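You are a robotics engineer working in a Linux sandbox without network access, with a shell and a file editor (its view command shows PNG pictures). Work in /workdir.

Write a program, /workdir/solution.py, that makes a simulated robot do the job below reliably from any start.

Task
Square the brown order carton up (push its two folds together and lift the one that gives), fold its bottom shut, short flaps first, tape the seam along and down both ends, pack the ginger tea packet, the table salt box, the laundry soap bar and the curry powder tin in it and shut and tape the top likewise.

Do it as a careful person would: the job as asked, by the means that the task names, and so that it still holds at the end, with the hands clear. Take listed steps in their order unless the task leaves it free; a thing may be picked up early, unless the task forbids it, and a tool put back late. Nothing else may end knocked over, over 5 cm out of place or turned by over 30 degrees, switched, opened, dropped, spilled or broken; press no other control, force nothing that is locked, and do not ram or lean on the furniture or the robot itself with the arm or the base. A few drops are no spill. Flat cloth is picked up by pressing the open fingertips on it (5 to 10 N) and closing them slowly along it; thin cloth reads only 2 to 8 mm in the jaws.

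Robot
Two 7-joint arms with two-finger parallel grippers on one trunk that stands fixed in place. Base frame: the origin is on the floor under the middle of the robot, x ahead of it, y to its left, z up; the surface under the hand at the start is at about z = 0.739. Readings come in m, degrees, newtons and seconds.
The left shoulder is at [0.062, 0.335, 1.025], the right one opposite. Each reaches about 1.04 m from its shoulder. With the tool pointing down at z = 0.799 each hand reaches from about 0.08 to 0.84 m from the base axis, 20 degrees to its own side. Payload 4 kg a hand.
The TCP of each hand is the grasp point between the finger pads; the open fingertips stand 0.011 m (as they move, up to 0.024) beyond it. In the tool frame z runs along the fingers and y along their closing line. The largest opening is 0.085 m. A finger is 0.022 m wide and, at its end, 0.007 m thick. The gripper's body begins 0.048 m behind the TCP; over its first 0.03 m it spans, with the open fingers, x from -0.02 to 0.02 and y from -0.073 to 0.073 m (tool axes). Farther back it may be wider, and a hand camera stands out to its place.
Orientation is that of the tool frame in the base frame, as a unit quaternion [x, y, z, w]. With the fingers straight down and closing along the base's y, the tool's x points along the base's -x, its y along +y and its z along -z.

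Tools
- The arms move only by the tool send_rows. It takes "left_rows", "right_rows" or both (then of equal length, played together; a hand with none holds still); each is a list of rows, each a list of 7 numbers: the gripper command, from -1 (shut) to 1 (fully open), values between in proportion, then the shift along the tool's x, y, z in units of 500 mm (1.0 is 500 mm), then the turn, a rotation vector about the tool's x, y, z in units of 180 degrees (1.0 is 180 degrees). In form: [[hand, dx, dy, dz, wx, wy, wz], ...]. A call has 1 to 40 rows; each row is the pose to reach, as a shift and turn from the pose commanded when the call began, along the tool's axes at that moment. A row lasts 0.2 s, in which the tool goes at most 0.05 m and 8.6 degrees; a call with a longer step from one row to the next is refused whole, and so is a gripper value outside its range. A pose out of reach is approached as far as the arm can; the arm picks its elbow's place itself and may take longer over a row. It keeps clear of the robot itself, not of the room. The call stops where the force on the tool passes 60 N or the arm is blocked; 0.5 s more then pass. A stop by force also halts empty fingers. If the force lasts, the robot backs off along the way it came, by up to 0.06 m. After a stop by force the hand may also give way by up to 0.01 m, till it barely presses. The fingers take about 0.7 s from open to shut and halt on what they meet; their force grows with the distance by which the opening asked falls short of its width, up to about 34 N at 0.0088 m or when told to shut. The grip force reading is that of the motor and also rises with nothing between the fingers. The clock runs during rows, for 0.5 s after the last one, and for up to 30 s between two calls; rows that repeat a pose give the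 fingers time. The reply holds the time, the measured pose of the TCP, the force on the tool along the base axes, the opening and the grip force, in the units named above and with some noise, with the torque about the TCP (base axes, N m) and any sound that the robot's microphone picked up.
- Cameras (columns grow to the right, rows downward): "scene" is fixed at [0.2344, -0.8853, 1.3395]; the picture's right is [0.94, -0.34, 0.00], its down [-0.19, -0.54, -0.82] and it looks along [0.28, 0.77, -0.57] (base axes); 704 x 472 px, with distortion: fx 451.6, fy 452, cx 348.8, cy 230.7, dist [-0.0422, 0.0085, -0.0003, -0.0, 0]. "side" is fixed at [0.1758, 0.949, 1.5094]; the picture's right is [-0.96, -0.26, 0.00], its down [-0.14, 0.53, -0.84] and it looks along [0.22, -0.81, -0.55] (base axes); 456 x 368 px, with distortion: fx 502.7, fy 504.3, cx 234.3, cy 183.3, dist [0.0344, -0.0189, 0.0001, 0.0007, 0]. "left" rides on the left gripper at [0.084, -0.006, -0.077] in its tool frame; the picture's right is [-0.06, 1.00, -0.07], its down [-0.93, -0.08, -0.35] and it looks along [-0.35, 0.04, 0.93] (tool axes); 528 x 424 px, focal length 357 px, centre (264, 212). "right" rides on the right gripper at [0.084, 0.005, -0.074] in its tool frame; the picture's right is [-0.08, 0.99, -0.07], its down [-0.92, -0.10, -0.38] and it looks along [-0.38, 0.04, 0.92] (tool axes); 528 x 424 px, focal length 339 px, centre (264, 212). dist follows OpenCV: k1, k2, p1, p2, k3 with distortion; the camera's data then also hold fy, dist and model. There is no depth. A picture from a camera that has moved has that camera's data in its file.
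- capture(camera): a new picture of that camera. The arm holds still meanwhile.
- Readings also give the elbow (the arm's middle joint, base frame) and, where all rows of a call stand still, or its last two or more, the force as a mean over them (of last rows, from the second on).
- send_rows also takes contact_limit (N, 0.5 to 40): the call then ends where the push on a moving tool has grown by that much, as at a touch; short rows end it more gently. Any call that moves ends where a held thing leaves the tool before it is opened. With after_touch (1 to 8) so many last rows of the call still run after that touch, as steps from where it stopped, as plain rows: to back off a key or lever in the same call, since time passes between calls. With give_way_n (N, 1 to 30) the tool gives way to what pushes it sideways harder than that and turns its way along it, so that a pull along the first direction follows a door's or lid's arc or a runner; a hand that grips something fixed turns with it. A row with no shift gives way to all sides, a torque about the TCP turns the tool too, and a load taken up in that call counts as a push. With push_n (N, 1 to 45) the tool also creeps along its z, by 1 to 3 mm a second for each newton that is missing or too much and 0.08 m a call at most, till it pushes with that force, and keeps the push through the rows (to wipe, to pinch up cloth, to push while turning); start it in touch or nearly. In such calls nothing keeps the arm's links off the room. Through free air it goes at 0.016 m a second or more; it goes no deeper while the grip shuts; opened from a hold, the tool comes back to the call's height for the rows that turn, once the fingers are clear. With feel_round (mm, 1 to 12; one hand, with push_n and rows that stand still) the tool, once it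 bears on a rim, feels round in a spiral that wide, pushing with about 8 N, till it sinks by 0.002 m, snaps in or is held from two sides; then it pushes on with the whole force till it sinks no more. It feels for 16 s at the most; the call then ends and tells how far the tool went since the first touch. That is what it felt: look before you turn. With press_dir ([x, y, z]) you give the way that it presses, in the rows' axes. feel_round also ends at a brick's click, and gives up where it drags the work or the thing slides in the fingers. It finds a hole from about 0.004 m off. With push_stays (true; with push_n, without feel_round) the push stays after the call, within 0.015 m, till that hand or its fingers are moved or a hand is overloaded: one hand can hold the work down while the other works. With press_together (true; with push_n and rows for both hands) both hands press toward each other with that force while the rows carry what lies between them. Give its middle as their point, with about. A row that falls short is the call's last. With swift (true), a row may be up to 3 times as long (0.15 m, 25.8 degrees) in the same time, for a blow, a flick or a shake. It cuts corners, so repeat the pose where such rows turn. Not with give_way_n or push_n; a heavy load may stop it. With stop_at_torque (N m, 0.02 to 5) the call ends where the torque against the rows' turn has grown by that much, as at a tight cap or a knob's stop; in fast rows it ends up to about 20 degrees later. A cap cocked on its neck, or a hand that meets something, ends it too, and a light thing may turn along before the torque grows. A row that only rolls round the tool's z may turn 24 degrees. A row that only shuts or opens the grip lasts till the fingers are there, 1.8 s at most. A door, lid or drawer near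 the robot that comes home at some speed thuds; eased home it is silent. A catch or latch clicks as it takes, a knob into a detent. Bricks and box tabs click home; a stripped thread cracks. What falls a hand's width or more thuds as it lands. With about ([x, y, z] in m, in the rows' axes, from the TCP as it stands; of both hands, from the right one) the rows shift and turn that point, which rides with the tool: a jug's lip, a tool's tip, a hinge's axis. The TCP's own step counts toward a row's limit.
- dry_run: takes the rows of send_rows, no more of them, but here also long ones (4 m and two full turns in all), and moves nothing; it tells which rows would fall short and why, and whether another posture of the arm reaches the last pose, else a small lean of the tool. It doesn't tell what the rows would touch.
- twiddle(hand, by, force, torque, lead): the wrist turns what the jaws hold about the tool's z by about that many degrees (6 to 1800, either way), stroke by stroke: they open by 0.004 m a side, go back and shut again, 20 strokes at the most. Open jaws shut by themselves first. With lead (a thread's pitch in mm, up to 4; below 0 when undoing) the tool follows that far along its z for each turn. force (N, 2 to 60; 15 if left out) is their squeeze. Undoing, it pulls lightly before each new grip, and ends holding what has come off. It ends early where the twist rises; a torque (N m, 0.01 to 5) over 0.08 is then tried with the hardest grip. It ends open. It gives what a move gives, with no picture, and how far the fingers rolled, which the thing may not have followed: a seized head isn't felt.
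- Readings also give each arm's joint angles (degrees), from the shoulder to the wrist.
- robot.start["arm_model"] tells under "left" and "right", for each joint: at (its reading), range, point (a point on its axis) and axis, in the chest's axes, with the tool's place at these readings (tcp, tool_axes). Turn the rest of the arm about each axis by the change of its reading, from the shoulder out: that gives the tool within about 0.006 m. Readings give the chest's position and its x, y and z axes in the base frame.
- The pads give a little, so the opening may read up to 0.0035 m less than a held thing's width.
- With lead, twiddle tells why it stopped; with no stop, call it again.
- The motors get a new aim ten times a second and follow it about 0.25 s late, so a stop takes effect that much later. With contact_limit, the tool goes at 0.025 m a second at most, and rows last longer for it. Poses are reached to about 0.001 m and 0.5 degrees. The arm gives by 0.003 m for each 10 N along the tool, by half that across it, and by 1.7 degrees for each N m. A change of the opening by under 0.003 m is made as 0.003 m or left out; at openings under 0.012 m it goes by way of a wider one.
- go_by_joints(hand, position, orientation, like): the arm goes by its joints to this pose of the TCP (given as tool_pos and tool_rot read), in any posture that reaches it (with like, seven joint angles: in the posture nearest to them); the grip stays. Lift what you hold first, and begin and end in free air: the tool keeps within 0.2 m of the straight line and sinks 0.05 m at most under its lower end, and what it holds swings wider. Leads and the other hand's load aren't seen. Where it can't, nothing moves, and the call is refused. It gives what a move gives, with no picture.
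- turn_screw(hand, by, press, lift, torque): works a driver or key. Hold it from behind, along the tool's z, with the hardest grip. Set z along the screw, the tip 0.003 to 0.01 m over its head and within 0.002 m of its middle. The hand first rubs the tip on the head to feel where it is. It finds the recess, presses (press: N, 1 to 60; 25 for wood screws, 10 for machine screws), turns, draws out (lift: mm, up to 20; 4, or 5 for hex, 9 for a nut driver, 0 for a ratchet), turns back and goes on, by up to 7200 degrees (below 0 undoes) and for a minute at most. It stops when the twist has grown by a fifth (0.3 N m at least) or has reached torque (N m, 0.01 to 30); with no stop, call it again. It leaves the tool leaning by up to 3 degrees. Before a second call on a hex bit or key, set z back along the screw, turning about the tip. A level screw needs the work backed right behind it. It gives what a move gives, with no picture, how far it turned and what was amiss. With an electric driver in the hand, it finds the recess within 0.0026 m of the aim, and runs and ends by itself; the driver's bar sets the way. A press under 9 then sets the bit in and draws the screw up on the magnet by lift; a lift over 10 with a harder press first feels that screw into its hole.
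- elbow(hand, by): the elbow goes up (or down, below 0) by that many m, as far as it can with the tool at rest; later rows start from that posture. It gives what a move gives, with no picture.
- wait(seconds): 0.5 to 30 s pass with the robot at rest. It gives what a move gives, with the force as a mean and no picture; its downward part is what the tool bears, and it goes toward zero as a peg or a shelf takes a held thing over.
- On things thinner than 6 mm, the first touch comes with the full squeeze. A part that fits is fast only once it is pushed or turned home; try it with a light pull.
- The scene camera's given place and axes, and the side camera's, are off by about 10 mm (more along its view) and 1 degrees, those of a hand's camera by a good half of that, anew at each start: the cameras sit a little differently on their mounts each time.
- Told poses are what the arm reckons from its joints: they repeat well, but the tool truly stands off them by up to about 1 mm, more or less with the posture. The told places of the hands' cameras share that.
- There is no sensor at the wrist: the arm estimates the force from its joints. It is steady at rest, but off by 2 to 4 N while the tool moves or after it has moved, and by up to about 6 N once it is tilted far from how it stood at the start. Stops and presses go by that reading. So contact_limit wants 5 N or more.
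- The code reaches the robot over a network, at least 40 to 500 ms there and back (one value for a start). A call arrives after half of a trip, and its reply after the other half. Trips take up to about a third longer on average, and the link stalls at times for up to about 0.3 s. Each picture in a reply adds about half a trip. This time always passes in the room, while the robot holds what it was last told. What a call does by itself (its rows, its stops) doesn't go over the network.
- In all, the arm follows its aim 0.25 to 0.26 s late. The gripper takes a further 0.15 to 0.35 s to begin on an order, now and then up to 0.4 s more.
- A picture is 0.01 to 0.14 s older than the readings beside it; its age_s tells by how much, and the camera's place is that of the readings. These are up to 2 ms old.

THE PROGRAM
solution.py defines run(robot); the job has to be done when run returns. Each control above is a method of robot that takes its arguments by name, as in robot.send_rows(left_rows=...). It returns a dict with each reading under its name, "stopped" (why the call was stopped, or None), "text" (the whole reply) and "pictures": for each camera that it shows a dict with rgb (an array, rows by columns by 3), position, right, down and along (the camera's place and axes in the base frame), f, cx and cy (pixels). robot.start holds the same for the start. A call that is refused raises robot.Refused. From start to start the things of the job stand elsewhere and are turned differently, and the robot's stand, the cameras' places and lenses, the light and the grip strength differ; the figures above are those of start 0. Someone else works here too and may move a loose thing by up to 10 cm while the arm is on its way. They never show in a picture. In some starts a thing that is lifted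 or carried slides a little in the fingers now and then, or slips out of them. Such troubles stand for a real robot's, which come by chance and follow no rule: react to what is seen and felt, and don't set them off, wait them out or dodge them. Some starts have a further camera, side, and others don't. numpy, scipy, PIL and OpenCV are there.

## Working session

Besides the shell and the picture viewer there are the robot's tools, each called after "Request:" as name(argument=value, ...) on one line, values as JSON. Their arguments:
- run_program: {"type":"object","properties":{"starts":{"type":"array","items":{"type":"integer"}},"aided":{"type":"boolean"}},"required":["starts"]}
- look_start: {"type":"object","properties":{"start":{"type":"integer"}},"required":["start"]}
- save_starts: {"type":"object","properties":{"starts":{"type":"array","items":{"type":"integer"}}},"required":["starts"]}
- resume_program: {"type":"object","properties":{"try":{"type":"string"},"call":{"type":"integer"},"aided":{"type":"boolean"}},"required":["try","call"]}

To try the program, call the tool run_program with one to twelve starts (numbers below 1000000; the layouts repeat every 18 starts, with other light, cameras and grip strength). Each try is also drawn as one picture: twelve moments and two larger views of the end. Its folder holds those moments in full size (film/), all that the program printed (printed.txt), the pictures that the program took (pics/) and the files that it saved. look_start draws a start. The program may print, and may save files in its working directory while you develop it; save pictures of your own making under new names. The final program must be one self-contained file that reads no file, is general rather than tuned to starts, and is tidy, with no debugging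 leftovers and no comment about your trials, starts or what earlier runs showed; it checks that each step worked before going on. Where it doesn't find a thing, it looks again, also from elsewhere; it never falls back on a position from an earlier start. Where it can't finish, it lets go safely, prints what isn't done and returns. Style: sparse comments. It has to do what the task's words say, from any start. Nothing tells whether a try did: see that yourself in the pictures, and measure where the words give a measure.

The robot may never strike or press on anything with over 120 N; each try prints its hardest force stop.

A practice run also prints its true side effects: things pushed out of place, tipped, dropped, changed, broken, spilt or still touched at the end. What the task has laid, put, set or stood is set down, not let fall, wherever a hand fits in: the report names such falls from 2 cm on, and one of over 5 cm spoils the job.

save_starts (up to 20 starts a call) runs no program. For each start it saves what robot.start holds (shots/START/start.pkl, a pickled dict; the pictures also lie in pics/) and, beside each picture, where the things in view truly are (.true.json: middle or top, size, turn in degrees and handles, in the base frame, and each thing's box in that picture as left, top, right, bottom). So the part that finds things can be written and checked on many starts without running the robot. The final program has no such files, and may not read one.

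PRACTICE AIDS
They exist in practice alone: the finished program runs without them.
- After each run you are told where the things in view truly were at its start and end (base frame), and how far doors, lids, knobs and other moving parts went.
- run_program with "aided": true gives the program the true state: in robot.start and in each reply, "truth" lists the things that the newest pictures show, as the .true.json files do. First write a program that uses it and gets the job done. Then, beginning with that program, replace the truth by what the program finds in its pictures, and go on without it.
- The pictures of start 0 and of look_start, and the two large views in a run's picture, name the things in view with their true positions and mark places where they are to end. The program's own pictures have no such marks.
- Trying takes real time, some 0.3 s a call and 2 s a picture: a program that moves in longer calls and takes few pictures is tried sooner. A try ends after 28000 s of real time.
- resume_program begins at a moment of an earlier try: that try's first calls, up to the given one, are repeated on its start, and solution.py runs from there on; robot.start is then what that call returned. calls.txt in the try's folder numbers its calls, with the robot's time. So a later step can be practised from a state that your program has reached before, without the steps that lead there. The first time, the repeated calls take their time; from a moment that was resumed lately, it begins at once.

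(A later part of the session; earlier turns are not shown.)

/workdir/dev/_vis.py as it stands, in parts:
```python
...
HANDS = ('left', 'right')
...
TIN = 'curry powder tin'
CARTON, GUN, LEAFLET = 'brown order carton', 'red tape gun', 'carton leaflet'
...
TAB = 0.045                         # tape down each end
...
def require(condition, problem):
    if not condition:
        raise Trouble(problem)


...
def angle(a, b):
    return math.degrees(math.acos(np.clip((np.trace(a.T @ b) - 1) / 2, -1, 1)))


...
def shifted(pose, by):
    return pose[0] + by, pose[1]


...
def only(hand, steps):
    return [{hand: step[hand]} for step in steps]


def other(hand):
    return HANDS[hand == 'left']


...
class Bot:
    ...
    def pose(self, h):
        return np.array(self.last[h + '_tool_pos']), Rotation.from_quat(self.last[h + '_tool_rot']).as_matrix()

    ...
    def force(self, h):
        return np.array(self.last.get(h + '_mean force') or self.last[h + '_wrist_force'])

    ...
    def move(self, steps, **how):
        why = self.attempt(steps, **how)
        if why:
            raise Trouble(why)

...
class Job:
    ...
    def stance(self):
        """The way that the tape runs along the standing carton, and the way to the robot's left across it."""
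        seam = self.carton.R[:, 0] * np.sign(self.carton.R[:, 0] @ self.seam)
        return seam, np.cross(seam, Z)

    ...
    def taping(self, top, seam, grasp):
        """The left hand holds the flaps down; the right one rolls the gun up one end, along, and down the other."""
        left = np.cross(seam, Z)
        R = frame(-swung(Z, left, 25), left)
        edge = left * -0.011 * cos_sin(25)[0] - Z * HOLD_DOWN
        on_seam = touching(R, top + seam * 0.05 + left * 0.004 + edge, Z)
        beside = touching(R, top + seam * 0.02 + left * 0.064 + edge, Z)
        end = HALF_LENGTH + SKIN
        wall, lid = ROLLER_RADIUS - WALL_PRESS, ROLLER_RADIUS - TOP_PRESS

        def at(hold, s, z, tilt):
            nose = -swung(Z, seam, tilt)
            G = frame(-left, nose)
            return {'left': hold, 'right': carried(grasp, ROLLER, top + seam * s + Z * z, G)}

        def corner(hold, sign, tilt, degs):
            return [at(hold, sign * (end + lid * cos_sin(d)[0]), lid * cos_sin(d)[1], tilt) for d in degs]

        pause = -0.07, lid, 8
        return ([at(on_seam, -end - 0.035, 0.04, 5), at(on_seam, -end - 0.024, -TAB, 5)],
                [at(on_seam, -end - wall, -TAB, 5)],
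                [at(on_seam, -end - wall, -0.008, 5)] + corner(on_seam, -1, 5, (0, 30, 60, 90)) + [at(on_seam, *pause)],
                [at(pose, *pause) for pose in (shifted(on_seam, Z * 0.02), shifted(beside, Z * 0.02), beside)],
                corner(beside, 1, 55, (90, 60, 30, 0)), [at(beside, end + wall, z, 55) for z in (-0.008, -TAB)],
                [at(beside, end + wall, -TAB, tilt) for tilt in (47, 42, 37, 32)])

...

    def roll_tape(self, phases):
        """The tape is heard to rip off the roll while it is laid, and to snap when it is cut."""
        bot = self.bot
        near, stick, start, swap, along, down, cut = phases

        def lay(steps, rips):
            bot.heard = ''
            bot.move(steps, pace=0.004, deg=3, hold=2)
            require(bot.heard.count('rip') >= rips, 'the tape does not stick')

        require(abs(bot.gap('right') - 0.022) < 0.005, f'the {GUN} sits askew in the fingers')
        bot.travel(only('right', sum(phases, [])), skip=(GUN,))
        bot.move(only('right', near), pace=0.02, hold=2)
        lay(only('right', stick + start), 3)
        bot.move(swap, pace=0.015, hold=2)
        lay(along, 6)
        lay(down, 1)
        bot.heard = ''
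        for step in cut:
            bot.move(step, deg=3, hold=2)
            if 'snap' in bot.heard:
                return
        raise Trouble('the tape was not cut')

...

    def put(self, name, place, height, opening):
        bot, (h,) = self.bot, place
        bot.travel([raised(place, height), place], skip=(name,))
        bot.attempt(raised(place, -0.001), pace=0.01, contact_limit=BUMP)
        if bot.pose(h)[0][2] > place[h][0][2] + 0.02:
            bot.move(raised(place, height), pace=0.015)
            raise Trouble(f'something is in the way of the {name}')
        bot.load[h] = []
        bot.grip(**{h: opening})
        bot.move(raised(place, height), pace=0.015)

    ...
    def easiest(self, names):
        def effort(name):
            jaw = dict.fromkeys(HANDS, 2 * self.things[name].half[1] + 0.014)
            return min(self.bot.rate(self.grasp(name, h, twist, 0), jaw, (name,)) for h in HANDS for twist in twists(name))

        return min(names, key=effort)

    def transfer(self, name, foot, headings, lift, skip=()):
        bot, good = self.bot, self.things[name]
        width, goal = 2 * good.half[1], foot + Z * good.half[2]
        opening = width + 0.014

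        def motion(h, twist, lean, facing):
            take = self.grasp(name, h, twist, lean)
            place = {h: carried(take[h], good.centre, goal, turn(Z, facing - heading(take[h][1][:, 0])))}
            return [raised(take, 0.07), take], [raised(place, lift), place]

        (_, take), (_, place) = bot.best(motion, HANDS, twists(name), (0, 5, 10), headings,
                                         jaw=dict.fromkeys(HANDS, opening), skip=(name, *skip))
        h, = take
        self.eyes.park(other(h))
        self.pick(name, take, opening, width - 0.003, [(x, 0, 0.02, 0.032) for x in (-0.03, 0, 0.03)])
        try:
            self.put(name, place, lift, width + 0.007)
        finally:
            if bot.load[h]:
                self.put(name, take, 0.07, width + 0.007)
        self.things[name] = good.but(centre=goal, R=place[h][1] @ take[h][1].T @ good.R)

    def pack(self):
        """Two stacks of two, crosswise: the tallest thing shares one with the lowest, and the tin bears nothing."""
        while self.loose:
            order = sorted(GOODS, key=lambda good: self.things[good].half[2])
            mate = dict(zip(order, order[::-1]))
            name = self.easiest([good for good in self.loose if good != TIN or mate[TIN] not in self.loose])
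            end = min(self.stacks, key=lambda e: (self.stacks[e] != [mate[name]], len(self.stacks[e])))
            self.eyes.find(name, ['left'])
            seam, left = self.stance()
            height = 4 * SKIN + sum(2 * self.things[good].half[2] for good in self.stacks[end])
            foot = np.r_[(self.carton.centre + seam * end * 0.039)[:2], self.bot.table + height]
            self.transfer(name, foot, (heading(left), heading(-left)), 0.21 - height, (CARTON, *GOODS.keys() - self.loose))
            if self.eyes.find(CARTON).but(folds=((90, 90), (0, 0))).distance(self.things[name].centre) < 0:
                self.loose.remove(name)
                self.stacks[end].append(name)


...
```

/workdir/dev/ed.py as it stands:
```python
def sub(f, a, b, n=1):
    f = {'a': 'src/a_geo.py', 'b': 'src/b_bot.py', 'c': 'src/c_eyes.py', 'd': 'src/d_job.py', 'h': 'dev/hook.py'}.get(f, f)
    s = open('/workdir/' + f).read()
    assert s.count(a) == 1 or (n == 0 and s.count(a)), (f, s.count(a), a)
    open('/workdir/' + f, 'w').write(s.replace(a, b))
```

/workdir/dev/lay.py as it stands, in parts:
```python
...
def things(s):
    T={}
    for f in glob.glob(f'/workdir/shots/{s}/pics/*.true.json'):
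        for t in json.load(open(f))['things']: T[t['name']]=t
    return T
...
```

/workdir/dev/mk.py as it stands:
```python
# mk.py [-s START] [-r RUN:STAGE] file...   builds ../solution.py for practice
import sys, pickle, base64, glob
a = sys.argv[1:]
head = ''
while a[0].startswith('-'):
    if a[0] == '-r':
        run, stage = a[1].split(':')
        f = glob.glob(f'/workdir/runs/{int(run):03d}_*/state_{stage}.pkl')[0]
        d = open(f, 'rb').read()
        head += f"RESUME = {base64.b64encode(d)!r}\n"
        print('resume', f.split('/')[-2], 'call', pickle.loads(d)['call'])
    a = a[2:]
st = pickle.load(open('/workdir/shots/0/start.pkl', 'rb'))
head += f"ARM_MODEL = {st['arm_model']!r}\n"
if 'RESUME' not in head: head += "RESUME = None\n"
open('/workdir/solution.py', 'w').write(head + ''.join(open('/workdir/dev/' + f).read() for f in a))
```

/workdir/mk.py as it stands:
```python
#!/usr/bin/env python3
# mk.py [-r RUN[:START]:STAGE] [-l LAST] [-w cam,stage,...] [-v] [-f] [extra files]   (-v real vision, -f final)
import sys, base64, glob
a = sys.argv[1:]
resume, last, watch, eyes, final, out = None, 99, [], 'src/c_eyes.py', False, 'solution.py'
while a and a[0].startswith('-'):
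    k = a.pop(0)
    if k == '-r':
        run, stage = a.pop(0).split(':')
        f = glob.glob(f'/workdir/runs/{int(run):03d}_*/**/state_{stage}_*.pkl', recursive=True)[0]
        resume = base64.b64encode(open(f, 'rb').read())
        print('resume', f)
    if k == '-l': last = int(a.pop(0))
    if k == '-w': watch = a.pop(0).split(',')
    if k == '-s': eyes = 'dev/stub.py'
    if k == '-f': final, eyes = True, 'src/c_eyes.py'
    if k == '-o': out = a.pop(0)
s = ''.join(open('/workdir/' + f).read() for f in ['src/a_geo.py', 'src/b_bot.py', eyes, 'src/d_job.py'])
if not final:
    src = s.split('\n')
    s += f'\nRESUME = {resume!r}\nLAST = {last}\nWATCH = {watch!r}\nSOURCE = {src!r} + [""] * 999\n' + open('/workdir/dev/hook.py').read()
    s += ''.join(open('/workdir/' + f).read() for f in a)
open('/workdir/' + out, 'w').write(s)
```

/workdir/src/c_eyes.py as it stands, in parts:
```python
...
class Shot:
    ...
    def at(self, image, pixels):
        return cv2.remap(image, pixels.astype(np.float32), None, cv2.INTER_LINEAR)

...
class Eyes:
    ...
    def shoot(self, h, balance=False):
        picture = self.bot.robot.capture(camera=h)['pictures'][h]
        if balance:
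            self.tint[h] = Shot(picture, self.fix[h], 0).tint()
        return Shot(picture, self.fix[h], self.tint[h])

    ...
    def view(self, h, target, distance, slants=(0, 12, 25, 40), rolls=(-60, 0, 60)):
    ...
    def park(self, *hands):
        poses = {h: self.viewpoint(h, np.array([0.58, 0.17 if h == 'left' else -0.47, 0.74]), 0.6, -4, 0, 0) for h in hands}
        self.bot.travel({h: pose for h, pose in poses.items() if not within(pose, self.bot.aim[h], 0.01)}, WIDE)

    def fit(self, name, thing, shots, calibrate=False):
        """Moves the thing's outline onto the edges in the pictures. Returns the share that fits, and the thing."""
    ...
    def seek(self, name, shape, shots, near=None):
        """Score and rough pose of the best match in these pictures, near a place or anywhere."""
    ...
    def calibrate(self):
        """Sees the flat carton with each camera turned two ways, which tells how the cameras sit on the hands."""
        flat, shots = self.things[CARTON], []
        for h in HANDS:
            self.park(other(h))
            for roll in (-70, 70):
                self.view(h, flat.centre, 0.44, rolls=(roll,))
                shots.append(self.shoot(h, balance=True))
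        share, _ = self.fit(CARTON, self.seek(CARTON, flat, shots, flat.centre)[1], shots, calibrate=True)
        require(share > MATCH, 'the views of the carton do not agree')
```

```bash
cd /workdir && cat dev/hook.py && cat dev/sum.py && cat l.sh fk.sh dev/vis.py
```

```text
import pickle, base64, sys, traceback, time
np.set_printoptions(precision=3, suppress=True, linewidth=200)


def truth(rep):
    t = rep.get('truth')
    if t is None:
        return {}
    if isinstance(t, dict):
        t = t.get('things', t)
    if isinstance(t, dict):
        out = {}
        for v in t.values():
            for a in (v['things'] if isinstance(v, dict) else v):
                out[a['name']] = a
        return out
    return {a['name']: a for a in t}


def carton_truth(T):
    k = 'brown order carton '
    if any(k + n + ' wall' not in T for n in ('right', 'back', 'left')):
        print('   no carton truth', [n[len(k):] for n in T if n.startswith(k)])
        return None
    FR, BR, BL = (np.array(T[k + n + ' wall']['pivot']) for n in ('right', 'back', 'left'))
    R = frame(-unit(T[k + 'back wall']['axis']), BL - BR)
    c = (np.array(T[k + 'right wall']['centre']) + T[k + 'left wall']['centre']) / 2
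    return Carton(c, R, T[k + 'right wall']['now'])


def brief(T):
    s = ''
    for n, t in T.items():
        if n.startswith('brown') and 'now' in t:
            short = ''.join(w[0] for w in n.split()[3:])
            s += f"{short}:{t['now']:.0f} " * (abs(t['now']) > 2.5 and short not in ('bw', 'lw'))
    if CARTON in T: s += f"{T[CARTON]['centre']} y{T[CARTON]['yaw']} t{T[CARTON]['tilt']}"
    return s


BOT = []


class Spy:
    def __init__(self, robot, calls=0):
        self.robot, self.calls, self.start, self.Refused = robot, calls, robot.start, robot.Refused
        self.first, self.T = truth(robot.start), {}

    def __getattr__(self, name):
        def call(**k):
            r = getattr(self.robot, name)(**k)
            self.calls += 1
            self.first = {**truth(r), **self.first}
            st = traceback.extract_stack()[:-1]
            f = [f for f in st if f.name in Job.__dict__][-1:] or st[-1:]
            where = f"{f[0].name}:{SOURCE[f[0].lineno - 1].strip()[:34]}"
            if any(f.name == 'travel' for f in st): where = f[0].name + ':travel'
            if name == 'capture':
                T = self.T = truth(r)
                pickle.dump((k['camera'], T, r.get('pictures', {}).get(k['camera'])), open(f'shot_{self.calls:03d}.pkl', 'wb')) if k['camera'] in HANDS else 0
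                if k['camera'] not in HANDS: print(self.calls, 'shot', brief(T))
            else:
                s = ''
                for h in HANDS:
                    if h + '_rows' in k or k.get('hand') == h:
                        F = r.get(h + '_mean force') or r[h + '_wrist_force']
                        s += f" |{h[0]} F{np.round(F).astype(int)} gap{r[h + '_finger_gap'] * 1000:.0f} g{r[h + '_grip_force']:.0f}"
                        if BOT and h + '_rows' in k and 'travel' not in where:
                            p0, R0 = BOT[0].aim[h]
                            d = (np.array(r[h + '_tool_pos']) - p0 - R0 @ np.array(k[h + '_rows'][-1][1:4]) * 0.5) * 1000
                            if np.abs(d).max() > 1.4: s += f' d{np.round(d).astype(int)}'
                        if 'travel' in where or r['stopped']: s += f" q{np.round(r[h + '_joint angles']).astype(int)}"
                print(self.calls, f"{r['t']:.0f}s", where, name * (name != 'send_rows'), s, r['stopped'] or '', r.get('heard') or '')
                if WATCH and f[0].name in WATCH and name == 'send_rows' and 'travel' not in where and 'find' not in where:
                    self.capture(camera=WATCH[0])
            return r
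        return call


class Keep(pickle.Pickler):
    def persistent_id(self, o):
        if isinstance(o, Spy): return 'robot'
        if isinstance(o, type) and globals().get(o.__name__) is o: return o.__name__


def run(robot):
    import io
    spy = Spy(robot)
    sys.__stdout__ = sys.stdout
    OUT = sys.stdout = io.StringIO()
    first = 0
    if RESUME:
        u = pickle.Unpickler(io.BytesIO(base64.b64decode(RESUME)))
        u.persistent_load = lambda k: spy if k == 'robot' else globals()[k]
        spy.calls, first, job = u.load()
    else:
        job = Job(spy)
    BOT.append(job.bot)
    for i, (name, action, done) in list(enumerate(job.steps()))[first:LAST + 1] + [(min(LAST + 1, 12), ('end', 0, lambda: 1))]:
        job.eyes.overview = []
        with open(f'state_{i}_{spy.calls}.pkl', 'wb') as f:
            Keep(f).dump((spy.calls, i, job))
        print('=====', i, name, 'call', spy.calls, 'cpu', round(time.process_time()))
        try:
            job.achieve(action, done)
        except Exception:
            print('FAILED', traceback.format_exc()[-700:])
            break
    spy.capture(camera='scene')
    sys.stdout = sys.__stdout__
    print('reached', i, name, 'setbacks', OUT.getvalue().count('Setback'))
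    open('log.txt', 'w').write(OUT.getvalue())
    pickle.dump((spy.first, job.eyes.top), open('first.pkl', 'wb'))


def why(self, steps, jaw, skip, margin=0.02, onward=False):
    out, bodies = [], []
    for h, poses in by_hand(steps).items():
        resting = all(pose is self.aim[h] for pose in poses)
        poses = poses[:1] if resting else poses
        strain, q, elbows = self.arm[h].plan(poses, self.joints(h) if onward else None)
        points, radii = self.spheres(h, poses, elbows, (jaw or {}).get(h, self.jaw[h]))
        bodies.append((points, radii))
        if resting: continue
        room = Arm.LIMITS - np.abs(q); k, j = np.unravel_index(room.argmin(), room.shape)
        if strain > 150: out.append(f'{h[0]}S{strain:.0f}q{j + 1}={q[k, j]:.0f}@{k}/{len(q)}')
        for n, box in self.things.items():
            g = box.distance(points) - radii; k, j = np.unravel_index(g.argmin(), g.shape)
            if n not in skip and g.min() < 0.008: out.append(f'{h[0]}{j}-{n.split()[1]}{g.min() * 1000:.0f}@{k}/{len(g)}')
    if len(bodies) == 2:
        (a, ra), (b, rb) = bodies
        g = np.linalg.norm(a[:, :, None] - b[:, None], axis=3) - ra[:, None] - rb; k, i, j = np.unravel_index(g.argmin(), g.shape)
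        if g.min() < 0.008: out.append(f'l{i}-r{j}:{g.min() * 1000:.0f}@{k}/{len(g)}')
    return ','.join(out)


_best = Bot.best
def best(self, motion, *options, jaw=None, skip=(CARTON,)):
    r = sorted((round(self.rate(sum(motion(*c), []), jaw, skip)), i, c) for i, c in enumerate(itertools.product(*options)))
    print('   best', motion.__qualname__.split('.')[1], motion.__name__, [(a, tuple(round(float(x)) if not isinstance(x, str) else x for x in c)) for a, _, c in r[:1]], why(self, sum(motion(*r[0][2]), []), jaw, skip))
    return motion(*r[0][2])
Bot.best = best

_attempt = Bot.attempt
def attempt(self, steps, **k):
    if k.get('pace') == 0.048:
        fr = sys._getframe(1).f_locals
        c = min(w[0] for w in fr['ways'])
        w = why(self, [{**self.aim, **s} for s in self.path(steps, 0.03, 15)], fr['jaw'], fr['skip'], onward=True)
        if w: print('   !! way', sys._getframe(2).f_code.co_name, round(c), w)
    return _attempt(self, steps, **k)
Bot.attempt = attempt

_room = Job.choose_station
def choose_station(self):
    _room(self)
    print('   station', self.station, round(heading(self.seam)) % 360, self.slope, 'flat', self.things[CARTON].centre, 'in the way', len(self.in_the_way()))
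Job.choose_station = choose_station
_feel = Job.feel
def feel(self, *a):
    r = _feel(self, *a)
    print('   felt', round(r * 1000, 1), 'table', round(self.bot.table + r, 4), 'true', self.bot.robot.first.get(TIN, {}).get('foot_top_z'))
    return r
Job.feel = feel


def versus(name, thing, T):
    if name not in T: return f'{name[:10]} at {thing.centre} y{heading(thing.R[:, 0]):.0f}'
    t = T[name]
    c = thing.centre
    if name == CARTON: c = c - thing.R @ swung(-X, Y, thing.corner) * HALF_WIDTH
    s = f"{name[:10]} err {((c - t['centre']) * 1000).round(1)} dy{wrap(heading(thing.R[:, 0]) - t['yaw'], 90):.1f}"
    if name == CARTON: s += f' corner {thing.corner:.1f} folds {np.round(thing.folds).ravel()} | {brief(T)}'
    return s


_find, _fit, _seek, _confirm = Eyes.find, Eyes.fit, Eyes.seek, Eyes.confirm
LOG = []
def find(self, name, *a, **k):
    LOG.clear()
    old = self.things.get(name)
    try:
        return _find(self, name, *a, **k)
    finally:
        t = self.things.get(name)
        print('   find', self.bot.robot.calls, ' '.join(LOG), t and versus(name, t, self.bot.robot.T), old and f'moved {((t.centre - old.centre) * 1000).round()[:2]} {angle(t.R, old.R):.0f}')
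def confirm(self, name, *a):
    LOG.clear()
    try:
        return _confirm(self, name, *a)
    finally:
        print('   confirm', self.bot.robot.calls, name[:10], ' '.join(LOG))
def fit(self, name, thing, shots, **k):
    r = _fit(self, name, thing, shots, **k)
    LOG.append(f'f{r[0] * 100:.0f}' + f'/{np.linalg.norm(r[1].centre - thing.centre) * 1000:.0f}' * (sys._getframe(1).f_code.co_name == 'confirm'))
    if k: print('   calibrated', round(r[0], 2), *[(f[:3] * 1000).round(1).tolist() + np.degrees(f[3:]).round(2).tolist() for f in self.fix.values()], versus(name, r[1], self.bot.robot.T)[10:45], 'tint', np.round([*self.tint.values()], 2).ravel())
    return r
def seek(self, *a, **k):
    r = _seek(self, *a, **k)
    LOG.append(f's{r[0] * 100:.0f}')
    return r
Eyes.find, Eyes.fit, Eyes.seek, Eyes.confirm = find, fit, seek, confirm
#!/usr/bin/env python3
# anomalies of runs: sum.py [run-prefix]
import sys,re,glob
pre=sys.argv[1] if len(sys.argv)>1 else sorted(glob.glob('/workdir/runs/*'))[-1].split('/')[-1][:3]
for d in sorted(glob.glob(f'/workdir/runs/{pre}*')):
    n=int(d.split('start')[1]); print('##',d.split('/')[-1],'layout',n%18); st=''; tape=[]; felt=[]
    try: L=open(d+'/log.txt').read().split('\n')
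    except OSError: continue
    for l in L:
        l=re.sub(r'\s+',' ',l).strip().replace('bot.move(','').replace('[ ','[')
        l=re.sub(r'the force on the tool changed by as much as was asked.*got','CONTACT',l)
        show=False
        if l.startswith('====='): st=l.split()[1]
        elif l.startswith('felt'): felt.append(l.split()[1])
        elif l.startswith('find'):
            f=sorted(int(x) for x in re.findall(r' f(\d+)',l)) or [int(x) for x in re.findall(r' s(-?\d+)',l)][-1:]
            e=re.search(r'err \[(.*?)\] dy(\S+)',l); m=re.search(r'moved \[(.*?)\] (\d+)',l)
            show=not f or f[-1]<60 or (e and (max(abs(float(x)) for x in e[1].split())>3.5 or abs(float(e[2]))>2.5 and 'curry' not in l)) or (m and st!='0' and max(abs(float(x)) for x in m[1].split())>15)
            l=l.split('|')[0]+(m[0] if m and '|' in l else ''); show=show and 'carton lea err' not in l and not (st=='7' and f[-1]>=60 and abs(float(e[2]) if e else 0)>9)
        elif l.startswith('confirm'):
            m=re.search(r'[fs](-?\d+)/?(\d*)$',l); show=int(m[1])<45 or int(m[2] or 0)>4
        elif l.startswith('best'): show=int(re.search(r'\[\((\d+)',l)[1])>600
        elif l.startswith('!! way'): show=bool(re.search(r'-\d\d@|S\d{4}',l))
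        elif l.startswith('calibrated'): show=float(l.split()[1])<0.7
        elif re.match(r'\d+ \d+s ',l):
            F=max([abs(int(x)) for m in re.findall(r'F\[(.*?)\]',l) for x in m.split()] or [0])
            rest=re.sub(r'^.*g\d+( d\[.*?\])?( q\[.*?\])?','',l).strip()
            if 'roll_tape' in l and re.fullmatch(r'((rip|snap),? ?)+',rest): tape.append(rest.replace('rip','r').replace('snap','S').replace(', ','')); rest=''
            if 'feel:' in l and 'CONTACT' in rest: rest=''
            show=rest or F>(6 if 'travel' in l else 27)
            l=re.sub(r' q\[.*?\]','',l) if 'CONTACT' in l or 'held thing' in l else l
        elif re.match(r'\d+ shot',l): pass
        else: show=l and not l.startswith(('File','^'))
        if show: print(f'[{st}]',l[:230])
    print('   felt',*felt,'tape',*tape, 'time', ([l.split()[1] for l in L if re.match(r'\d+ \d+s ',l)] or [0])[-1])
#!/bin/bash
# l.sh run from to : log lines between two calls
d=$(ls -d runs/*$1* | tail -1); awk -v a=$2 -v b=$3 '/^[0-9]+ /{n=$1} n>=a && n<=b' $d/log.txt | sed 's/bot.move(//; s/, pace.*  |l/ |l/; s/, pace.*  |r/ |r/; s/the force on the tool changed by as much as was asked.*got/CONTACT/; s/  */ /g; s/brown orde//; s/\[ /[/g; s/; the commanded pose.*one//' | cut -c1-${W:-200}
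#!/bin/bash
export OMP_NUM_THREADS=1 OPENBLAS_NUM_THREADS=1
a=("$@"); n=$(( (${#a[@]}+1)/2 ))
python3 dev/fake.py ${a[@]:0:n} > /tmp/f1.txt 2>&1 &
: > /tmp/f2.txt; [ ${#a[@]} -gt 1 ] && python3 dev/fake.py ${a[@]:n} > /tmp/f2.txt 2>&1; wait
cat /tmp/f1.txt /tmp/f2.txt > /tmp/f.txt; python3 dev/sumfake.py < /tmp/f.txt
import sys, pickle, glob, os, time, subprocess
sys.path.insert(0,'/workdir/dev')
subprocess.run(['/workdir/mk.py','-o','dev/_vis.py'])
exec(compile(open('/workdir/dev/_vis.py').read(),'/workdir/dev/_vis.py','exec'))
from lay import things
from rect import load
class R0:
    def __init__(s,n): s.start=pickle.load(open(f'/workdir/shots/{n}/start.pkl','rb')); s.T={}
def draw(shot, items):
    im=np.ascontiguousarray(shot.rgb.astype(np.uint8)[...,::-1])
    for n,t in items:
        for p in parts(n,t): cv2.polylines(im,[cv2.convexHull((shot.pixels(p)*16).astype(np.int32))],True,(0,255,0),1,cv2.LINE_AA,4)
    return im
def sheet(ims,cols,w=528):
    ims=[cv2.resize(i,(w,int(w*i.shape[0]/i.shape[1])),interpolation=cv2.INTER_AREA) for i in ims]; ims+=[ims[0]*0]*(-len(ims)%cols)
    cv2.imwrite('/workdir/v/a.png',np.vstack([np.hstack(ims[i:i+cols]) for i in range(0,len(ims),cols)]))
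def labels(shot):
    im=np.zeros(shot.rgb.shape,np.uint8)
    for n,c in (('table',(90,60,0)),(CARTON,(60,110,160)),(TEA,(0,120,255)),(SOAP,(0,255,255)),(SALT,(255,255,255)),(GUN,(0,0,255))):
        if n in shot.masks: im[shot.masks[n]]=c
    return im

import re
def session(d):
    """Eyes with the calibration of that run, and a loader of its shots."""
    d=glob.glob('/workdir/runs/*'+d+'*')[-1]; log=open(d+'/log.txt').read()
    r=R0(17); r.calls=0; e=Eyes(Bot(r))
    m=re.search(r'calibrated \S+ (\[.*?\]) (\[.*?\]).*tint \[(.*?)\]',log); t=np.array(m[3].split(),float)
    for k,h in enumerate(HANDS):
        f=np.array(eval(m[k+1])); e.fix[h]=np.r_[f[:3]/1000,np.radians(f[3:])]; e.tint[h]=t[2*k:2*k+2]
    e.bot.table=float(re.search(r'table ([\d.]+)',log)[1])
    e.first,e.top=pickle.load(open(d+'/first.pkl','rb'))
    def shot(n):
        h,T,p=pickle.load(open(f'{d}/shot_{n:03d}.pkl','rb')); s=Shot(p,e.fix[h],e.tint[h]); s.T=T; return s
    return e,shot,sorted(int(f[:-4].split('_')[-1]) for f in glob.glob(d+'/shot_*.pkl'))
```

```bash
cd /workdir && ./l.sh 044_start185 318 372 | grep -v travel | cut -c1-190; echo; ./l.sh 044_start187 344 352; grep -n "roll_tape" runs/044_start18[57]/log.txt | grep -v travel | sed 's/runs.044_start//; s/log.txt//; s/bot.move(//; s/  */ /g' | cut -c1-190
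```

```text
 confirm 321 table salt f86/3
322 884s pick:take |r F[0 -1 -1] gap66 g0 
323 886s pick:bot.grip(**{h: squeeze}) |r F[0 -1 -1] gap52 g8 
324 888s pick:raised(take, 0.07) |r F[1 0 -3] gap52 g8 
327 900s put:bot.attempt(raised(place, -0.001), |r F[0 -1 -2] gap52 g8 
328 901s put:bot.grip(**{h: opening}) |r F[0 -1 -1] gap59 g0 
329 904s put:raised(place, height), pa |r F[1 0 -2] gap59 g0 
 find 334 s72 f65  err [1.1 0.3 -2.4] dy-0.3 corner 88.8 folds [90. 90. -1. -42.] | ftf:-43 btf:-44 rw:88 rbf:90 fbf:90 lbf:90 [0.393, -0.049, 0.783] y34.0 t90 moved [-0. -0.] 0
 find 337 s92 s76 s78 f92 f21 f52 laundry so err [-2.4 -0.6 -0.1] dy-0.1 moved [-0. 1.] 0
 best transfer motion [(12, ('left', 0, 0, -56))] 
 confirm 340 laundry so f54/6
341 938s pick:take |l F[-1 0 2] gap60 g0 
342 939s pick:bot.grip(**{h: squeeze}) |l F[-1 0 2] gap46 g20 
343 942s pick:raised(take, 0.07) |l F[-1 0 -2] gap46 g20 
346 956s put:bot.attempt(raised(place, -0.001), |l F[-1 1 0] gap46 g20 d[1 1 18] q[52 52 13 74 -13 55 20] stopped in row 21 (left hand): CONTACT 
347 958s put:bot.grip(**{h: opening}) |l F[0 0 2] gap54 g0 
348 961s put:raised(place, height), pa |l F[-1 0 -1] gap54 g0 d[-2 0 0] 
 find 353 s67 f64  err [1.3 0.4 -2.4] dy-0.3 corner 88.7 folds [90. 90. -1. -42.] | ftf:-43 btf:-44 rw:88 rbf:90 fbf:90 lbf:90 [0.393, -0.049, 0.783] y34.0 t90 moved [0. 0.] 0
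 find 356 s98 curry powd err [-3. -3. -0.1] dy-17.0 moved [-7. -3.] 0
 best transfer motion [(0, ('left', 280, 0, -56))] 
 confirm 359 curry powd s104
360 990s pick:take |l F[0 1 3] gap64 g0 
361 992s pick:bot.grip(**{h: squeeze}) |l F[0 1 2] gap50 g20 
362 994s pick:raised(take, 0.07) |l F[-1 1 0] gap50 g20 
365 1008s put:bot.attempt(raised(place, -0.001), |l F[-1 1 2] gap49 g20 d[0 -2 5] q[52 50 13 73 -12 58 18] stopped in row 17 (left hand): CONTACT 
366 1010s put:bot.grip(**{h: opening}) |l F[-1 1 1] gap58 g0 
367 1013s put:raised(place, height), pa |l F[0 0 -2] gap58 g0 
 find 372 s65 f63  err [1.4 0.5 -2.4] dy-0.2 corner 89.0 folds [90. 90. -1. -42.] | ftf:-43 btf:-44 rw:88 rbf:90 fbf:90 lbf:90 [0.393, -0.049, 0.783] y34.0 t90 moved [-0. -0.] 0

344 979s pick:bot.grip(**{h: squeeze}) |r F[2 0 0] gap22 g34 
345 981s pick:raised(take, 0.07) |r F[2 -1 -6] gap22 g34 
346 986s roll_tape:travel |r F[2 -1 -6] gap22 g34 q[-12 67 -27 38 -52 99 -71] 
347 987s roll_tape:travel |r F[3 0 -6] gap22 g34 q[-12 67 -27 39 -52 99 -71] 
348 989s roll_tape:only('right', near) |r F[3 -1 -7] gap22 g33 
349 998s roll_tape:lay(only('right', stick + start), |r F[6 -1 5] gap22 g35 d[0 0 6] 
350 1001s tape:[{'right': shifted(bot.ai |r F[3 -1 -6] gap22 g34 
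351 1003s tape:{'left': shifted(bot.aim[|l F[-3 -2 -1] gap0 g27 
352 1009s put:travel |r F[1 -1 -5] gap22 g34 q[-34 64 -21 40 12 72 47] 
185/:234: !! way roll_tape 2231 r17-order2@31/37
185/:237:223 562s roll_tape:only('right', near), pace |r F[-1 1 -6] gap22 g42 
185/:238:224 571s roll_tape:lay(only('right', stick + start), |r F[1 4 2] gap22 g42 d[0 0 5] rip, rip, rip
185/:239:225 574s roll_tape:swap, pace=0.015, hold=2) |l F[-2 3 22] gap0 g32 d[ 0 -2 12] |r F[-1 2 3] gap22 g41 d[ 0 -1 5] 
185/:240:226 583s roll_tape:lay(along, 6) |l F[-1 1 21] gap0 g32 d[ 1 -2 12] |r F[ 2 4 10] gap24 g41 d[0 0 7] rip, rip, rip
185/:241:227 591s roll_tape:lay(along, 6) |l F[-1 2 22] gap0 g32 d[ 1 -2 12] |r F[ 0 3 -1] gap22 g42 d[ 0 -1 2] rip, rip, rip, rip, rip, rip
185/:242:228 594s roll_tape:lay(along, 6) |l F[-1 2 22] gap0 g32 d[ 1 -2 12] |r F[ 0 0 -4] gap22 g42 d[ 0 -1 2] 
185/:243:229 598s roll_tape:lay(down, 1) |l F[-1 1 22] gap0 g32 d[ 1 -2 12] |r F[-5 -1 -4] gap22 g42 d[-2 -1 1] rip, rip
185/:244:230 599s roll_tape:step, deg=3, hold=2) |l F[-1 1 21] gap0 g33 d[ 1 -2 12] |r F[-4 0 -5] gap22 g42 
185/:245:231 601s roll_tape:step, deg=3, hold=2) |l F[-1 1 21] gap0 g32 d[ 1 -2 12] |r F[-5 0 -2] gap22 g42 d[-1 -1 2] snap
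185/:429:404 1116s roll_tape:only('right', near), pace |r F[-3 2 -4] gap22 g42 
185/:430:405 1125s roll_tape:lay(only('right', stick + start), |r F[0 3 6] gap22 g42 d[0 1 5] rip, rip, rip, rip
185/:431:406 1128s roll_tape:swap, pace=0.015, hold=2) |l F[-5 6 23] gap0 g32 d[-1 0 12] |r F[0 4 5] gap22 g42 d[0 0 5] 
185/:432:407 1137s roll_tape:lay(along, 6) |l F[-4 6 23] gap0 g32 d[-1 0 12] |r F[ 1 4 10] gap24 g42 d[1 0 6] rip, rip, rip, rip
185/:433:408 1145s roll_tape:lay(along, 6) |l F[-5 6 23] gap0 g32 d[-1 0 12] |r F[-1 2 2] gap23 g42 rip, rip, rip, rip, rip, rip
185/:434:409 1148s roll_tape:lay(along, 6) |l F[-5 6 23] gap0 g32 d[-1 0 12] |r F[-2 2 -3] gap22 g42 
185/:435:410 1152s roll_tape:lay(down, 1) |l F[-5 6 23] gap0 g32 d[-1 0 12] |r F[-3 -1 -3] gap22 g42 d[-1 -1 -1] rip, rip
185/:436:411 1153s roll_tape:step, deg=3, hold=2) |l F[-5 6 23] gap0 g32 d[-1 0 12] |r F[-4 -1 -5] gap22 g42 
185/:437:412 1155s roll_tape:step, deg=3, hold=2) |l F[-5 6 23] gap0 g32 d[-1 0 12] |r F[-4 -2 -6] gap22 g41 snap
187/:185:174 446s roll_tape:only('right', near), pace |r F[ 3 -1 -5] gap22 g34 
187/:186:175 454s roll_tape:lay(only('right', stick + start), |r F[ 6 -1 3] gap22 g33 d[-1 0 4] rip, rip, rip, rip
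187/:187:176 457s roll_tape:swap, pace=0.015, hold=2) |l F[-6 0 16] gap0 g24 d[ 0 -2 11] |r F[ 5 -1 4] gap22 g34 d[-1 0 4] 
187/:188:177 466s roll_tape:lay(along, 6) |l F[-5 -1 16] gap0 g24 d[ 1 -3 11] |r F[6 0 7] gap24 g34 d[0 0 5] rip, rip, rip
187/:189:178 475s roll_tape:lay(along, 6) |l F[-5 -1 16] gap0 g24 d[ 1 -3 11] |r F[ 6 -2 -2] gap22 g34 rip, rip, rip, rip, rip, rip
187/:190:179 477s roll_tape:lay(along, 6) |l F[-5 -1 16] gap0 g24 d[ 1 -3 11] |r F[ 4 -1 -4] gap22 g34 
187/:191:180 481s roll_tape:lay(down, 1) |l F[-4 -1 15] gap0 g24 d[ 1 -2 11] |r F[ 1 -2 -4] gap22 g34 rip
187/:192:181 483s roll_tape:step, deg=3, hold=2) |l F[-4 -1 15] gap0 g24 d[ 1 -2 11] |r F[ 1 -3 -6] gap22 g34 rip
187/:193:182 484s roll_tape:step, deg=3, hold=2) |l F[-4 -1 15] gap0 g24 d[ 1 -2 11] |r F[-1 -3 -7] gap22 g34 snap
187/:371:348 989s roll_tape:only('right', near), pace |r F[ 3 -1 -7] gap22 g33 
187/:372:349 998s roll_tape:lay(only('right', stick + start), |r F[ 6 -1 5] gap22 g35 d[0 0 6] 
187/:414:389 1112s roll_tape:only('right', near), pace |r F[ 3 -1 -6] gap22 g34 
187/:415:390 1121s roll_tape:lay(only('right', stick + start), |r F[5 0 1] gap22 g33 d[-1 -1 5] rip, rip, rip, rip
187/:416:391 1124s roll_tape:swap, pace=0.015, hold=2) |l F[-6 1 19] gap0 g24 d[ 0 -1 12] |r F[5 0 1] gap22 g34 d[-1 0 5] 
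187/:417:392 1132s roll_tape:lay(along, 6) |l F[-6 0 19] gap0 g24 d[ 0 -1 12] |r F[6 0 7] gap24 g33 d[1 0 7] rip, rip, rip, rip
187/:418:393 1141s roll_tape:lay(along, 6) |l F[-6 1 19] gap0 g23 d[ 0 -1 12] |r F[ 4 0 -1] gap22 g34 d[ 0 -2 2] rip, rip, rip, rip, rip, rip
187/:419:394 1144s roll_tape:lay(along, 6) |l F[-6 1 19] gap0 g24 d[ 0 -1 12] |r F[ 4 -2 -5] gap22 g34 d[ 0 -1 2] 
187/:420:395 1148s roll_tape:lay(down, 1) |l F[-6 1 19] gap0 g23 d[ 0 -1 12] |r F[-1 -3 -5] gap22 g34 d[-2 -2 2] rip, rip
187/:421:396 1149s roll_tape:step, deg=3, hold=2) |l F[-6 1 19] gap0 g24 d[ 0 -1 12] |r F[ 1 -2 -7] gap22 g34 d[-1 -2 2] 
187/:422:397 1151s roll_tape:step, deg=3, hold=2) |l F[-6 1 19] gap0 g24 d[ 0 -1 12] |r F[-1 -4 -7] gap22 g34 d[-2 -1 2] snap
```

```bash
cd /workdir && W=260 ./l.sh 044_start187 330 345 | grep -v travel; W=260 ./l.sh 044_start187 376 386 | grep -E "find|confirm"; W=260 ./l.sh 044_start187 160 172 | grep -E "find|confirm"; grep -E "calibrated|felt" runs/044_start18[57]/log.txt | cut -c1-250; grep -E "find .* (ginger|table s|laundry|curry|red tape)" runs/044_start18[57]/log.txt | sed 's/runs.044_start//; s/log.txt//; s/  */ /g; s/ [sf][0-9]* / /g' | cut -c1-120
```

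```text
330 942s fold_long_flaps:{'right': shifted(bot.aim |r F[2 0 -2] gap85 g0 
 best fold_long_flaps motion [(58, ('right', 45, 1))] 
332 946s fold_long_flaps:near) |r F[2 0 0] gap0 g27 
333 952s fold_long_flaps:folding |r F[0 -6 22] gap0 g24 d[1 0 12] 
334 956s fold_long_flaps:[{'left': shifted(bot.aim |l F[-5 5 15] gap0 g23 d[0 -1 12] 
335 958s fold_long_flaps:{'right': shifted(bot.aim |r F[0 0 -3] gap0 g28 
 find 337 s72 f75  err [-0.7 1.2 -2.4] dy-0.3 corner 87.2 folds [90. 90. 90. 90.] | ltf:90 ftf:90 btf:90 rtf:90 lbf:90 fbf:90 bbf:90 rbf:90 [0.477, -0.068, 0.797] y18.0 t90 moved [-2. 1.] 0
 find 340 s76 f95 red tape g at [0.741 -0.587 0.773] y25 moved [-1. -2.] 0
 confirm 342 red tape g f70/2
343 977s pick:take |r F[2 0 1] gap50 g0 
344 979s pick:bot.grip(**{h: squeeze}) |r F[2 0 0] gap22 g34 
345 981s pick:raised(take, 0.07) |r F[2 -1 -6] gap22 g34 
 find 378 s73 f73  err [-1. 0.9 -2.4] dy-0.2 corner 87.3 folds [90. 90. 90. 90.] | ltf:90 ftf:90 btf:90 rtf:90 lbf:90 fbf:90 bbf:90 rbf:90 [0.477, -0.068, 0.797] y18.0 t90 moved [-1. 0.] 1
 find 380 s78 f98 red tape g at [0.743 -0.588 0.773] y25 moved [2. -1.] 0
 confirm 383 red tape g f69/2
 find 163 s72 f80  err [-1.2 0.3 -1.4] dy0.0 corner 88.4 folds [90. 90. 0. 0.] | rbf:90 fbf:90 bbf:87 rw:87 lbf:90 btf:3 [0.48, -0.079, 0.871] y-163.0 t90 moved [-2. -13.] 5
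 find 166 s75 f98 red tape g at [0.742 -0.585 0.773] y25 moved [0. 1.] 0
 confirm 168 red tape g f71/2
runs/044_start185/log.txt:   felt -10.8 table 0.7292 true [0.73, 0.772]
runs/044_start185/log.txt:   calibrated 0.79 [4.0, -2.0, 11.3, -0.69, -0.49, -0.37] [1.0, -2.3, 15.3, 0.48, 0.18, 0.33]  at [ 0.372 -0.213  0.736] y88 tint [0.05 0.03 0.06 0.05]
runs/044_start185/log.txt:   felt 0.8 table 0.7301 true [0.73, 0.772]
runs/044_start185/log.txt:   felt 0.4 table 0.7297 true [0.73, 0.772]
runs/044_start187/log.txt:   felt 4.0 table 0.744 true [0.744, 0.786]
runs/044_start187/log.txt:   calibrated 0.78 [-7.1, 4.7, 0.5, 0.51, 0.51, -0.47] [7.9, -3.4, -18.1, -0.03, -0.74, -0.46]  at [ 0.713 -0.266  0.75 ] y96 tint [ 0.01 -0.06 -0.12 -0.03]
runs/044_start187/log.txt:   felt 0.5 table 0.7445 true [0.744, 0.786]
runs/044_start187/log.txt:   felt -0.6 table 0.7434 true [0.744, 0.786]
185/: find 34 s78 red tape g err [ 0.8 0.6 -0.8] dy0.3 None
185/: find 38 s87 s81 f16 ginger tea err [-3.4 -1.3 -0.8] dy0.4 None
185/: find 44 s4 s6 s81 s84 f51 table salt err [ 2.6 -2.3 -0.8] dy-0.2 None
185/: find 47 s91 s75 f51 laundry so err [ 2.9 -1.9 -0.8] dy0.1 None
185/: find 50 s96 curry powd err [ 3.7 -1.9 -0.8] dy-11.0 None
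185/: find 58 s76 f99 f78 table salt err [-2.6 -0.8 -0.8] dy-0.0 moved [-5. 2.] 0
185/: find 75 curry powd err [ 2.7 -3.9 -0.8] dy-11.0 moved [-1. -2.] 0
185/: find 92 s91 curry powd err [-2.3 -2.9 -0.8] dy-17.0 moved [60. 12.] 0
185/: find 106 s73 f107 f50 laundry so err [-3.1 -1.5 -0.8] dy0.2 moved [-6. 0.] 0
185/: find 119 curry powd err [ 4.7 -0.9 -0.8] dy-17.0 moved [7. 2.] 0
185/: find 215 f96 red tape g at [ 0.421 -0.592 0.759] y15 moved [-0. 0.] 0
185/: find 297 s75 f97 f79 ginger tea err [-3.3 -1.5 -0.1] dy0.4 moved [ 0. -0.] 0
185/: find 316 s78 f99 f78 table salt err [-3.5 -0.6 -0.1] dy0.1 moved [ 2. -2.] 0
185/: find 337 s76 f92 f52 laundry so err [-2.4 -0.6 -0.1] dy-0.1 moved [-0. 1.] 0
185/: find 356 curry powd err [-3. -3. -0.1] dy-17.0 moved [-7. -3.] 0
185/: find 397 f95 red tape g at [ 0.419 -0.594 0.759] y15 moved [-1. -1.] 0
187/: find 30 s76 red tape g err [ 1.5 -1.2 -0. ] dy-0.2 None
187/: find 34 s89 s84 f19 ginger tea err [-0.2 3.6 -0. ] dy0.6 None
187/: find 36 s93 s84 f48 table salt err [ 1. 3.2 -0. ] dy1.1 None
187/: find 38 s94 s81 f22 laundry so err [ 1.5 3.1 -0. ] dy1.1 None
187/: find 40 s110 curry powd err [ 3.7 2.8 -0. ] dy-37.0 None
187/: find 47 s76 f97 f79 ginger tea err [ 0.1 3.7 -0. ] dy0.6 moved [0. 0.] 0
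187/: find 60 s80 f100 f78 table salt err [ 1. 3.4 -0. ] dy1.1 moved [-0. 0.] 0
187/: find 71 curry powd err [ 2.7 2.8 -0. ] dy-37.0 moved [-1. 0.] 0
187/: find 166 f98 red tape g at [ 0.742 -0.585 0.773] y25 moved [0. 1.] 0
187/: find 244 s80 f100 f78 table salt err [ 3.5 1. -0.1] dy0.8 moved [4. 0.] 1
187/: find 261 s79 f100 f71 laundry so err [ 3.4 1.3 -0.1] dy1.1 moved [ 2. -2.] 0
187/: find 277 curry powd err [ 3. 3. -0.1] dy-37.0 moved [2. 2.] 0
187/: find 297 s77 f100 f79 ginger tea err [ 1.5 2.6 -0.1] dy0.6 moved [3. 1.] 0
187/: find 340 f95 red tape g at [ 0.741 -0.587 0.773] y25 moved [-1. -2.] 0
187/: find 380 f98 red tape g at [ 0.743 -0.588 0.773] y25 moved [ 2. -1.] 0
```

```bash
cd /workdir && cat dev/ed.py && python3 - <<'EOF'
exec(open('dev/ed.py').read())
sub('c','''        """Sees the flat carton with each camera turned two ways, which tells how the cameras sit on the hands."""
        flat, shots = self.things[CARTON], []
        for h in HANDS:
            self.park(other(h))
            for roll in (-70, 70):
                self.view(h, flat.centre, 0.44, rolls=(roll,))
                shots.append(self.shoot(h, balance=True))
        share, _ = self.fit(CARTON, self.seek(CARTON, flat, shots, flat.centre)[1], shots, calibrate=True)
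''','''        """Views of the flat carton from far and near, turned two ways, tell how the cameras sit on the hands."""
        flat, shots = self.things[CARTON], []
        for h in HANDS:
            self.park(other(h))
            corner = flat.centre + flat.R @ [0.13 * self.bot.arm[h].side, 0, -0.07]
            for roll, (target, distance) in itertools.product((-70, 70), ((flat.centre, 0.44), (corner, 0.21))):
                self.view(h, target, distance, rolls=(roll,))
                shots.append(self.shoot(h, balance=distance > 0.4))
        share, _ = self.fit(CARTON, self.seek(CARTON, flat, shots[::2], flat.centre)[1], shots, calibrate=True)
''')
sub('d','''            name = self.easiest([good for good in self.loose if good != TIN or mate[TIN] not in self.loose])
''','''            name = self.easiest([good for good in self.loose if good != TIN and mate[good] in self.loose] or self.loose)
''')
sub('d','''        """Two stacks of two, crosswise: the tallest thing shares one with the lowest, and the tin bears nothing."""''',
'''        """Two stacks, layer by layer: the tallest thing shares one with the lowest, and the tin bears nothing."""''')
sub('d','''    def put(self, name, place, height, opening):''','''    def put(self, name, place, height, opening, leeway=0.04):''')
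sub('d','''place[h][0][2] + 0.02:''','''place[h][0][2] + leeway:''')
sub('d','''self.put(name, place, lift, width + 0.007)''','''self.put(name, place, lift, width + 0.007, 0.012)''')
sub('d','''                [at(on_seam, -end - wall, -TAB, 5)],
                [at(on_seam, -end - wall, -0.008, 5)] + corner(on_seam, -1, 5, (0, 30, 60, 90)) + [at(on_seam, *pause)],
''','''                [at(on_seam, -end - wall, z, 5) for z in (-TAB, -0.008)],
                corner(on_seam, -1, 5, (0, 30, 60, 90)) + [at(on_seam, *pause)],
''')
sub('d','''        near, stick, start, swap, along, down, cut = phases
''','''        near, up, start, swap, along, down, cut = phases
        seam = self.stance()[0]
''')
sub('d','''        lay(only('right', stick + start), 3)
        bot.move(swap, pace=0.015, hold=2)
        lay(along, 6)
        lay(down, 1)
        bot.heard = ''
''','''        bot.heard = ''
        up, = self.bear(seam, up)
        lay(only('right', up + start), 3)
        bot.move(swap, pace=0.015, hold=2)
        lay(along, 6)
        down, cut = self.bear(-seam, down, cut)
        lay(down, 1)
''')
sub('d','''            bot.heard = ''
            bot.move(steps, pace=0.004, deg=3, hold=2)
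            require(bot.heard.count('rip') >= rips, 'the tape does not stick')
''','''            bot.move(steps, pace=0.004, deg=3, hold=2)
            require(bot.heard.count('rip') >= rips, 'the tape does not stick')
            bot.heard = ''
''')
sub('d','''    def roll_tape(self, phases):''','''    def bear(self, way, *phases):
        """Pushes the gun's roller at the wall till the arm is seen to give. Returns the phases, moved on by that much."""
        bot = self.bot
        for extra in np.arange(-0.004, 0.0141, 0.002):
            bot.move({'right': shifted(phases[0][0]['right'], way * extra)}, pace=0.004, hold=2)
            print('   bear', round(extra * 1000), ((bot.aim['right'][0] - bot.pose('right')[0]) @ way * 1000).round(1), (bot.force('right') @ way).round(1), angle(bot.aim['right'][1], bot.pose('right')[1]).__round__(1))
            if (bot.aim['right'][0] - bot.pose('right')[0]) @ way > 0.004:
                break
        return [[{'right': shifted(step['right'], way * extra)} for step in phase] for phase in phases]

    def roll_tape(self, phases):''')
EOF
./mk.py && echo ok
```

```text
def sub(f, a, b, n=1):
    f = {'a': 'src/a_geo.py', 'b': 'src/b_bot.py', 'c': 'src/c_eyes.py', 'd': 'src/d_job.py', 'h': 'dev/hook.py'}.get(f, f)
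    s = open('/workdir/' + f).read()
    assert s.count(a) == 1 or (n == 0 and s.count(a)), (f, s.count(a), a)
    open('/workdir/' + f, 'w').write(s.replace(a, b))
ok
```

Request:
run_program(starts=[198], aided=true)

```text
start 198: the program ran to its end; ended at 628 s after 249 calls; force stops 0; side effects: order carton back top is still touched; picture: runs/045_start198/film.png
truly, at the start (base frame, m): brown order carton middle [0.46, -0.254, 0.74], turned -91.0 degrees; ginger tea packet middle [0.32, 0.086, 0.757], turned -19.0 degrees; brown order carton inside top [0.416, -0.253, 0.817], turned -91.0 degrees; table salt box middle [0.578, 0.218, 0.759], turned 7.0 degrees; laundry soap bar middle [0.47, -0.008, 0.756], turned -162.0 degrees; curry powder tin middle [0.416, 0.238, 0.76], turned 12.0 degrees; brown order carton back top flap middle [0.545, -0.407, 0.75], turned to 0.0 degrees (shut 90.0, open 0.0); brown order carton back wall middle [0.456, -0.404, 0.75], turned to 178.0 degrees (shut 90.0, open 0.0); brown order carton front top flap middle [0.549, -0.257, 0.74], turned to 0.0 degrees (shut 90.0, open 0.0); brown order carton back bottom flap middle [0.367, -0.402, 0.75], turned to 0.0 degrees (shut 90.0, open 0.0); brown order carton left top flap middle [0.546, -0.226, 0.747], turned to 0.0 degrees (shut 90.0, open 0.0); brown order carton left wall middle [0.461, -0.224, 0.747], turned to 2.0 degrees (shut 90.0, open 0.0); brown order carton front bottom flap middle [0.371, -0.252, 0.74], turned to 0.0 degrees (shut 90.0, open 0.0); red tape gun middle [0.467, -0.606, 0.768], turned 53.0 degrees; brown order carton left bottom flap middle [0.376, -0.222, 0.747], turned to 0.0 degrees (shut 90.0, open 0.0); carton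 leaflet middle [0.779, -0.226, 0.871], turned -85.0 degrees
truly, at the end (base frame, m): brown order carton middle [0.262, -0.144, 0.865], turned 166.0 degrees; ginger tea packet middle [0.32, 0.34, 0.757], turned -90.0 degrees; brown order carton inside top [0.244, -0.218, 0.91], turned 166.0 degrees; table salt box middle [0.578, 0.218, 0.759], turned 7.0 degrees; laundry soap bar middle [0.72, 0.172, 0.756], turned -135.0 degrees; curry powder tin middle [0.416, 0.238, 0.76], turned 12.0 degrees; brown order carton left bottom flap middle [0.308, -0.232, 0.913], turned to 89.7 degrees (shut 90.0, open 0.0); brown order carton back bottom flap middle [0.229, -0.254, 0.917], turned to 89.6 degrees (shut 90.0, open 0.0); brown order carton left wall middle [0.344, -0.243, 0.866], turned to 87.5 degrees (shut 90.0, open 0.0)
truly, parts that move: brown order carton back top flap turns from 90 (shut) to 0 (open) degrees: 0 at the start, 0 to 5.8 on the way, 1.3 at the end; brown order carton back wall turns from 90 (shut) to 0 (open) degrees: 178 at the start, 45.3 to 178 on the way, 92.6 at the end; brown order carton front top flap turns from 90 (shut) to 0 (open) degrees: 0 at the start, -1.4 to 8.9 on the way, 5.6 at the end; brown order carton back bottom flap turns from 90 (shut) to 0 (open) degrees: 0 at the start, -1.6 to 90.4 on the way, 89.6 at the end; brown order carton left top flap turns from 90 (shut) to 0 (open) degrees: 0 at the start, -0.1 to 0 on the way, -0.1 at the end; brown order carton left wall turns from 90 (shut) to 0 (open) degrees: 2 at the start, 2 to 134.7 on the way, 87.5 at the end; brown order carton front bottom flap turns from 90 (shut) to 0 (open) degrees: 0 at the start, -1.7 to 90.3 on the way, 90.1 at the end; brown order carton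 left bottom flap turns from 90 (shut) to 0 (open) degrees: 0 at the start, -0.3 to 100.4 on the way, 89.7 at the end
reached 6 shut and tape the bottom setbacks 2
```

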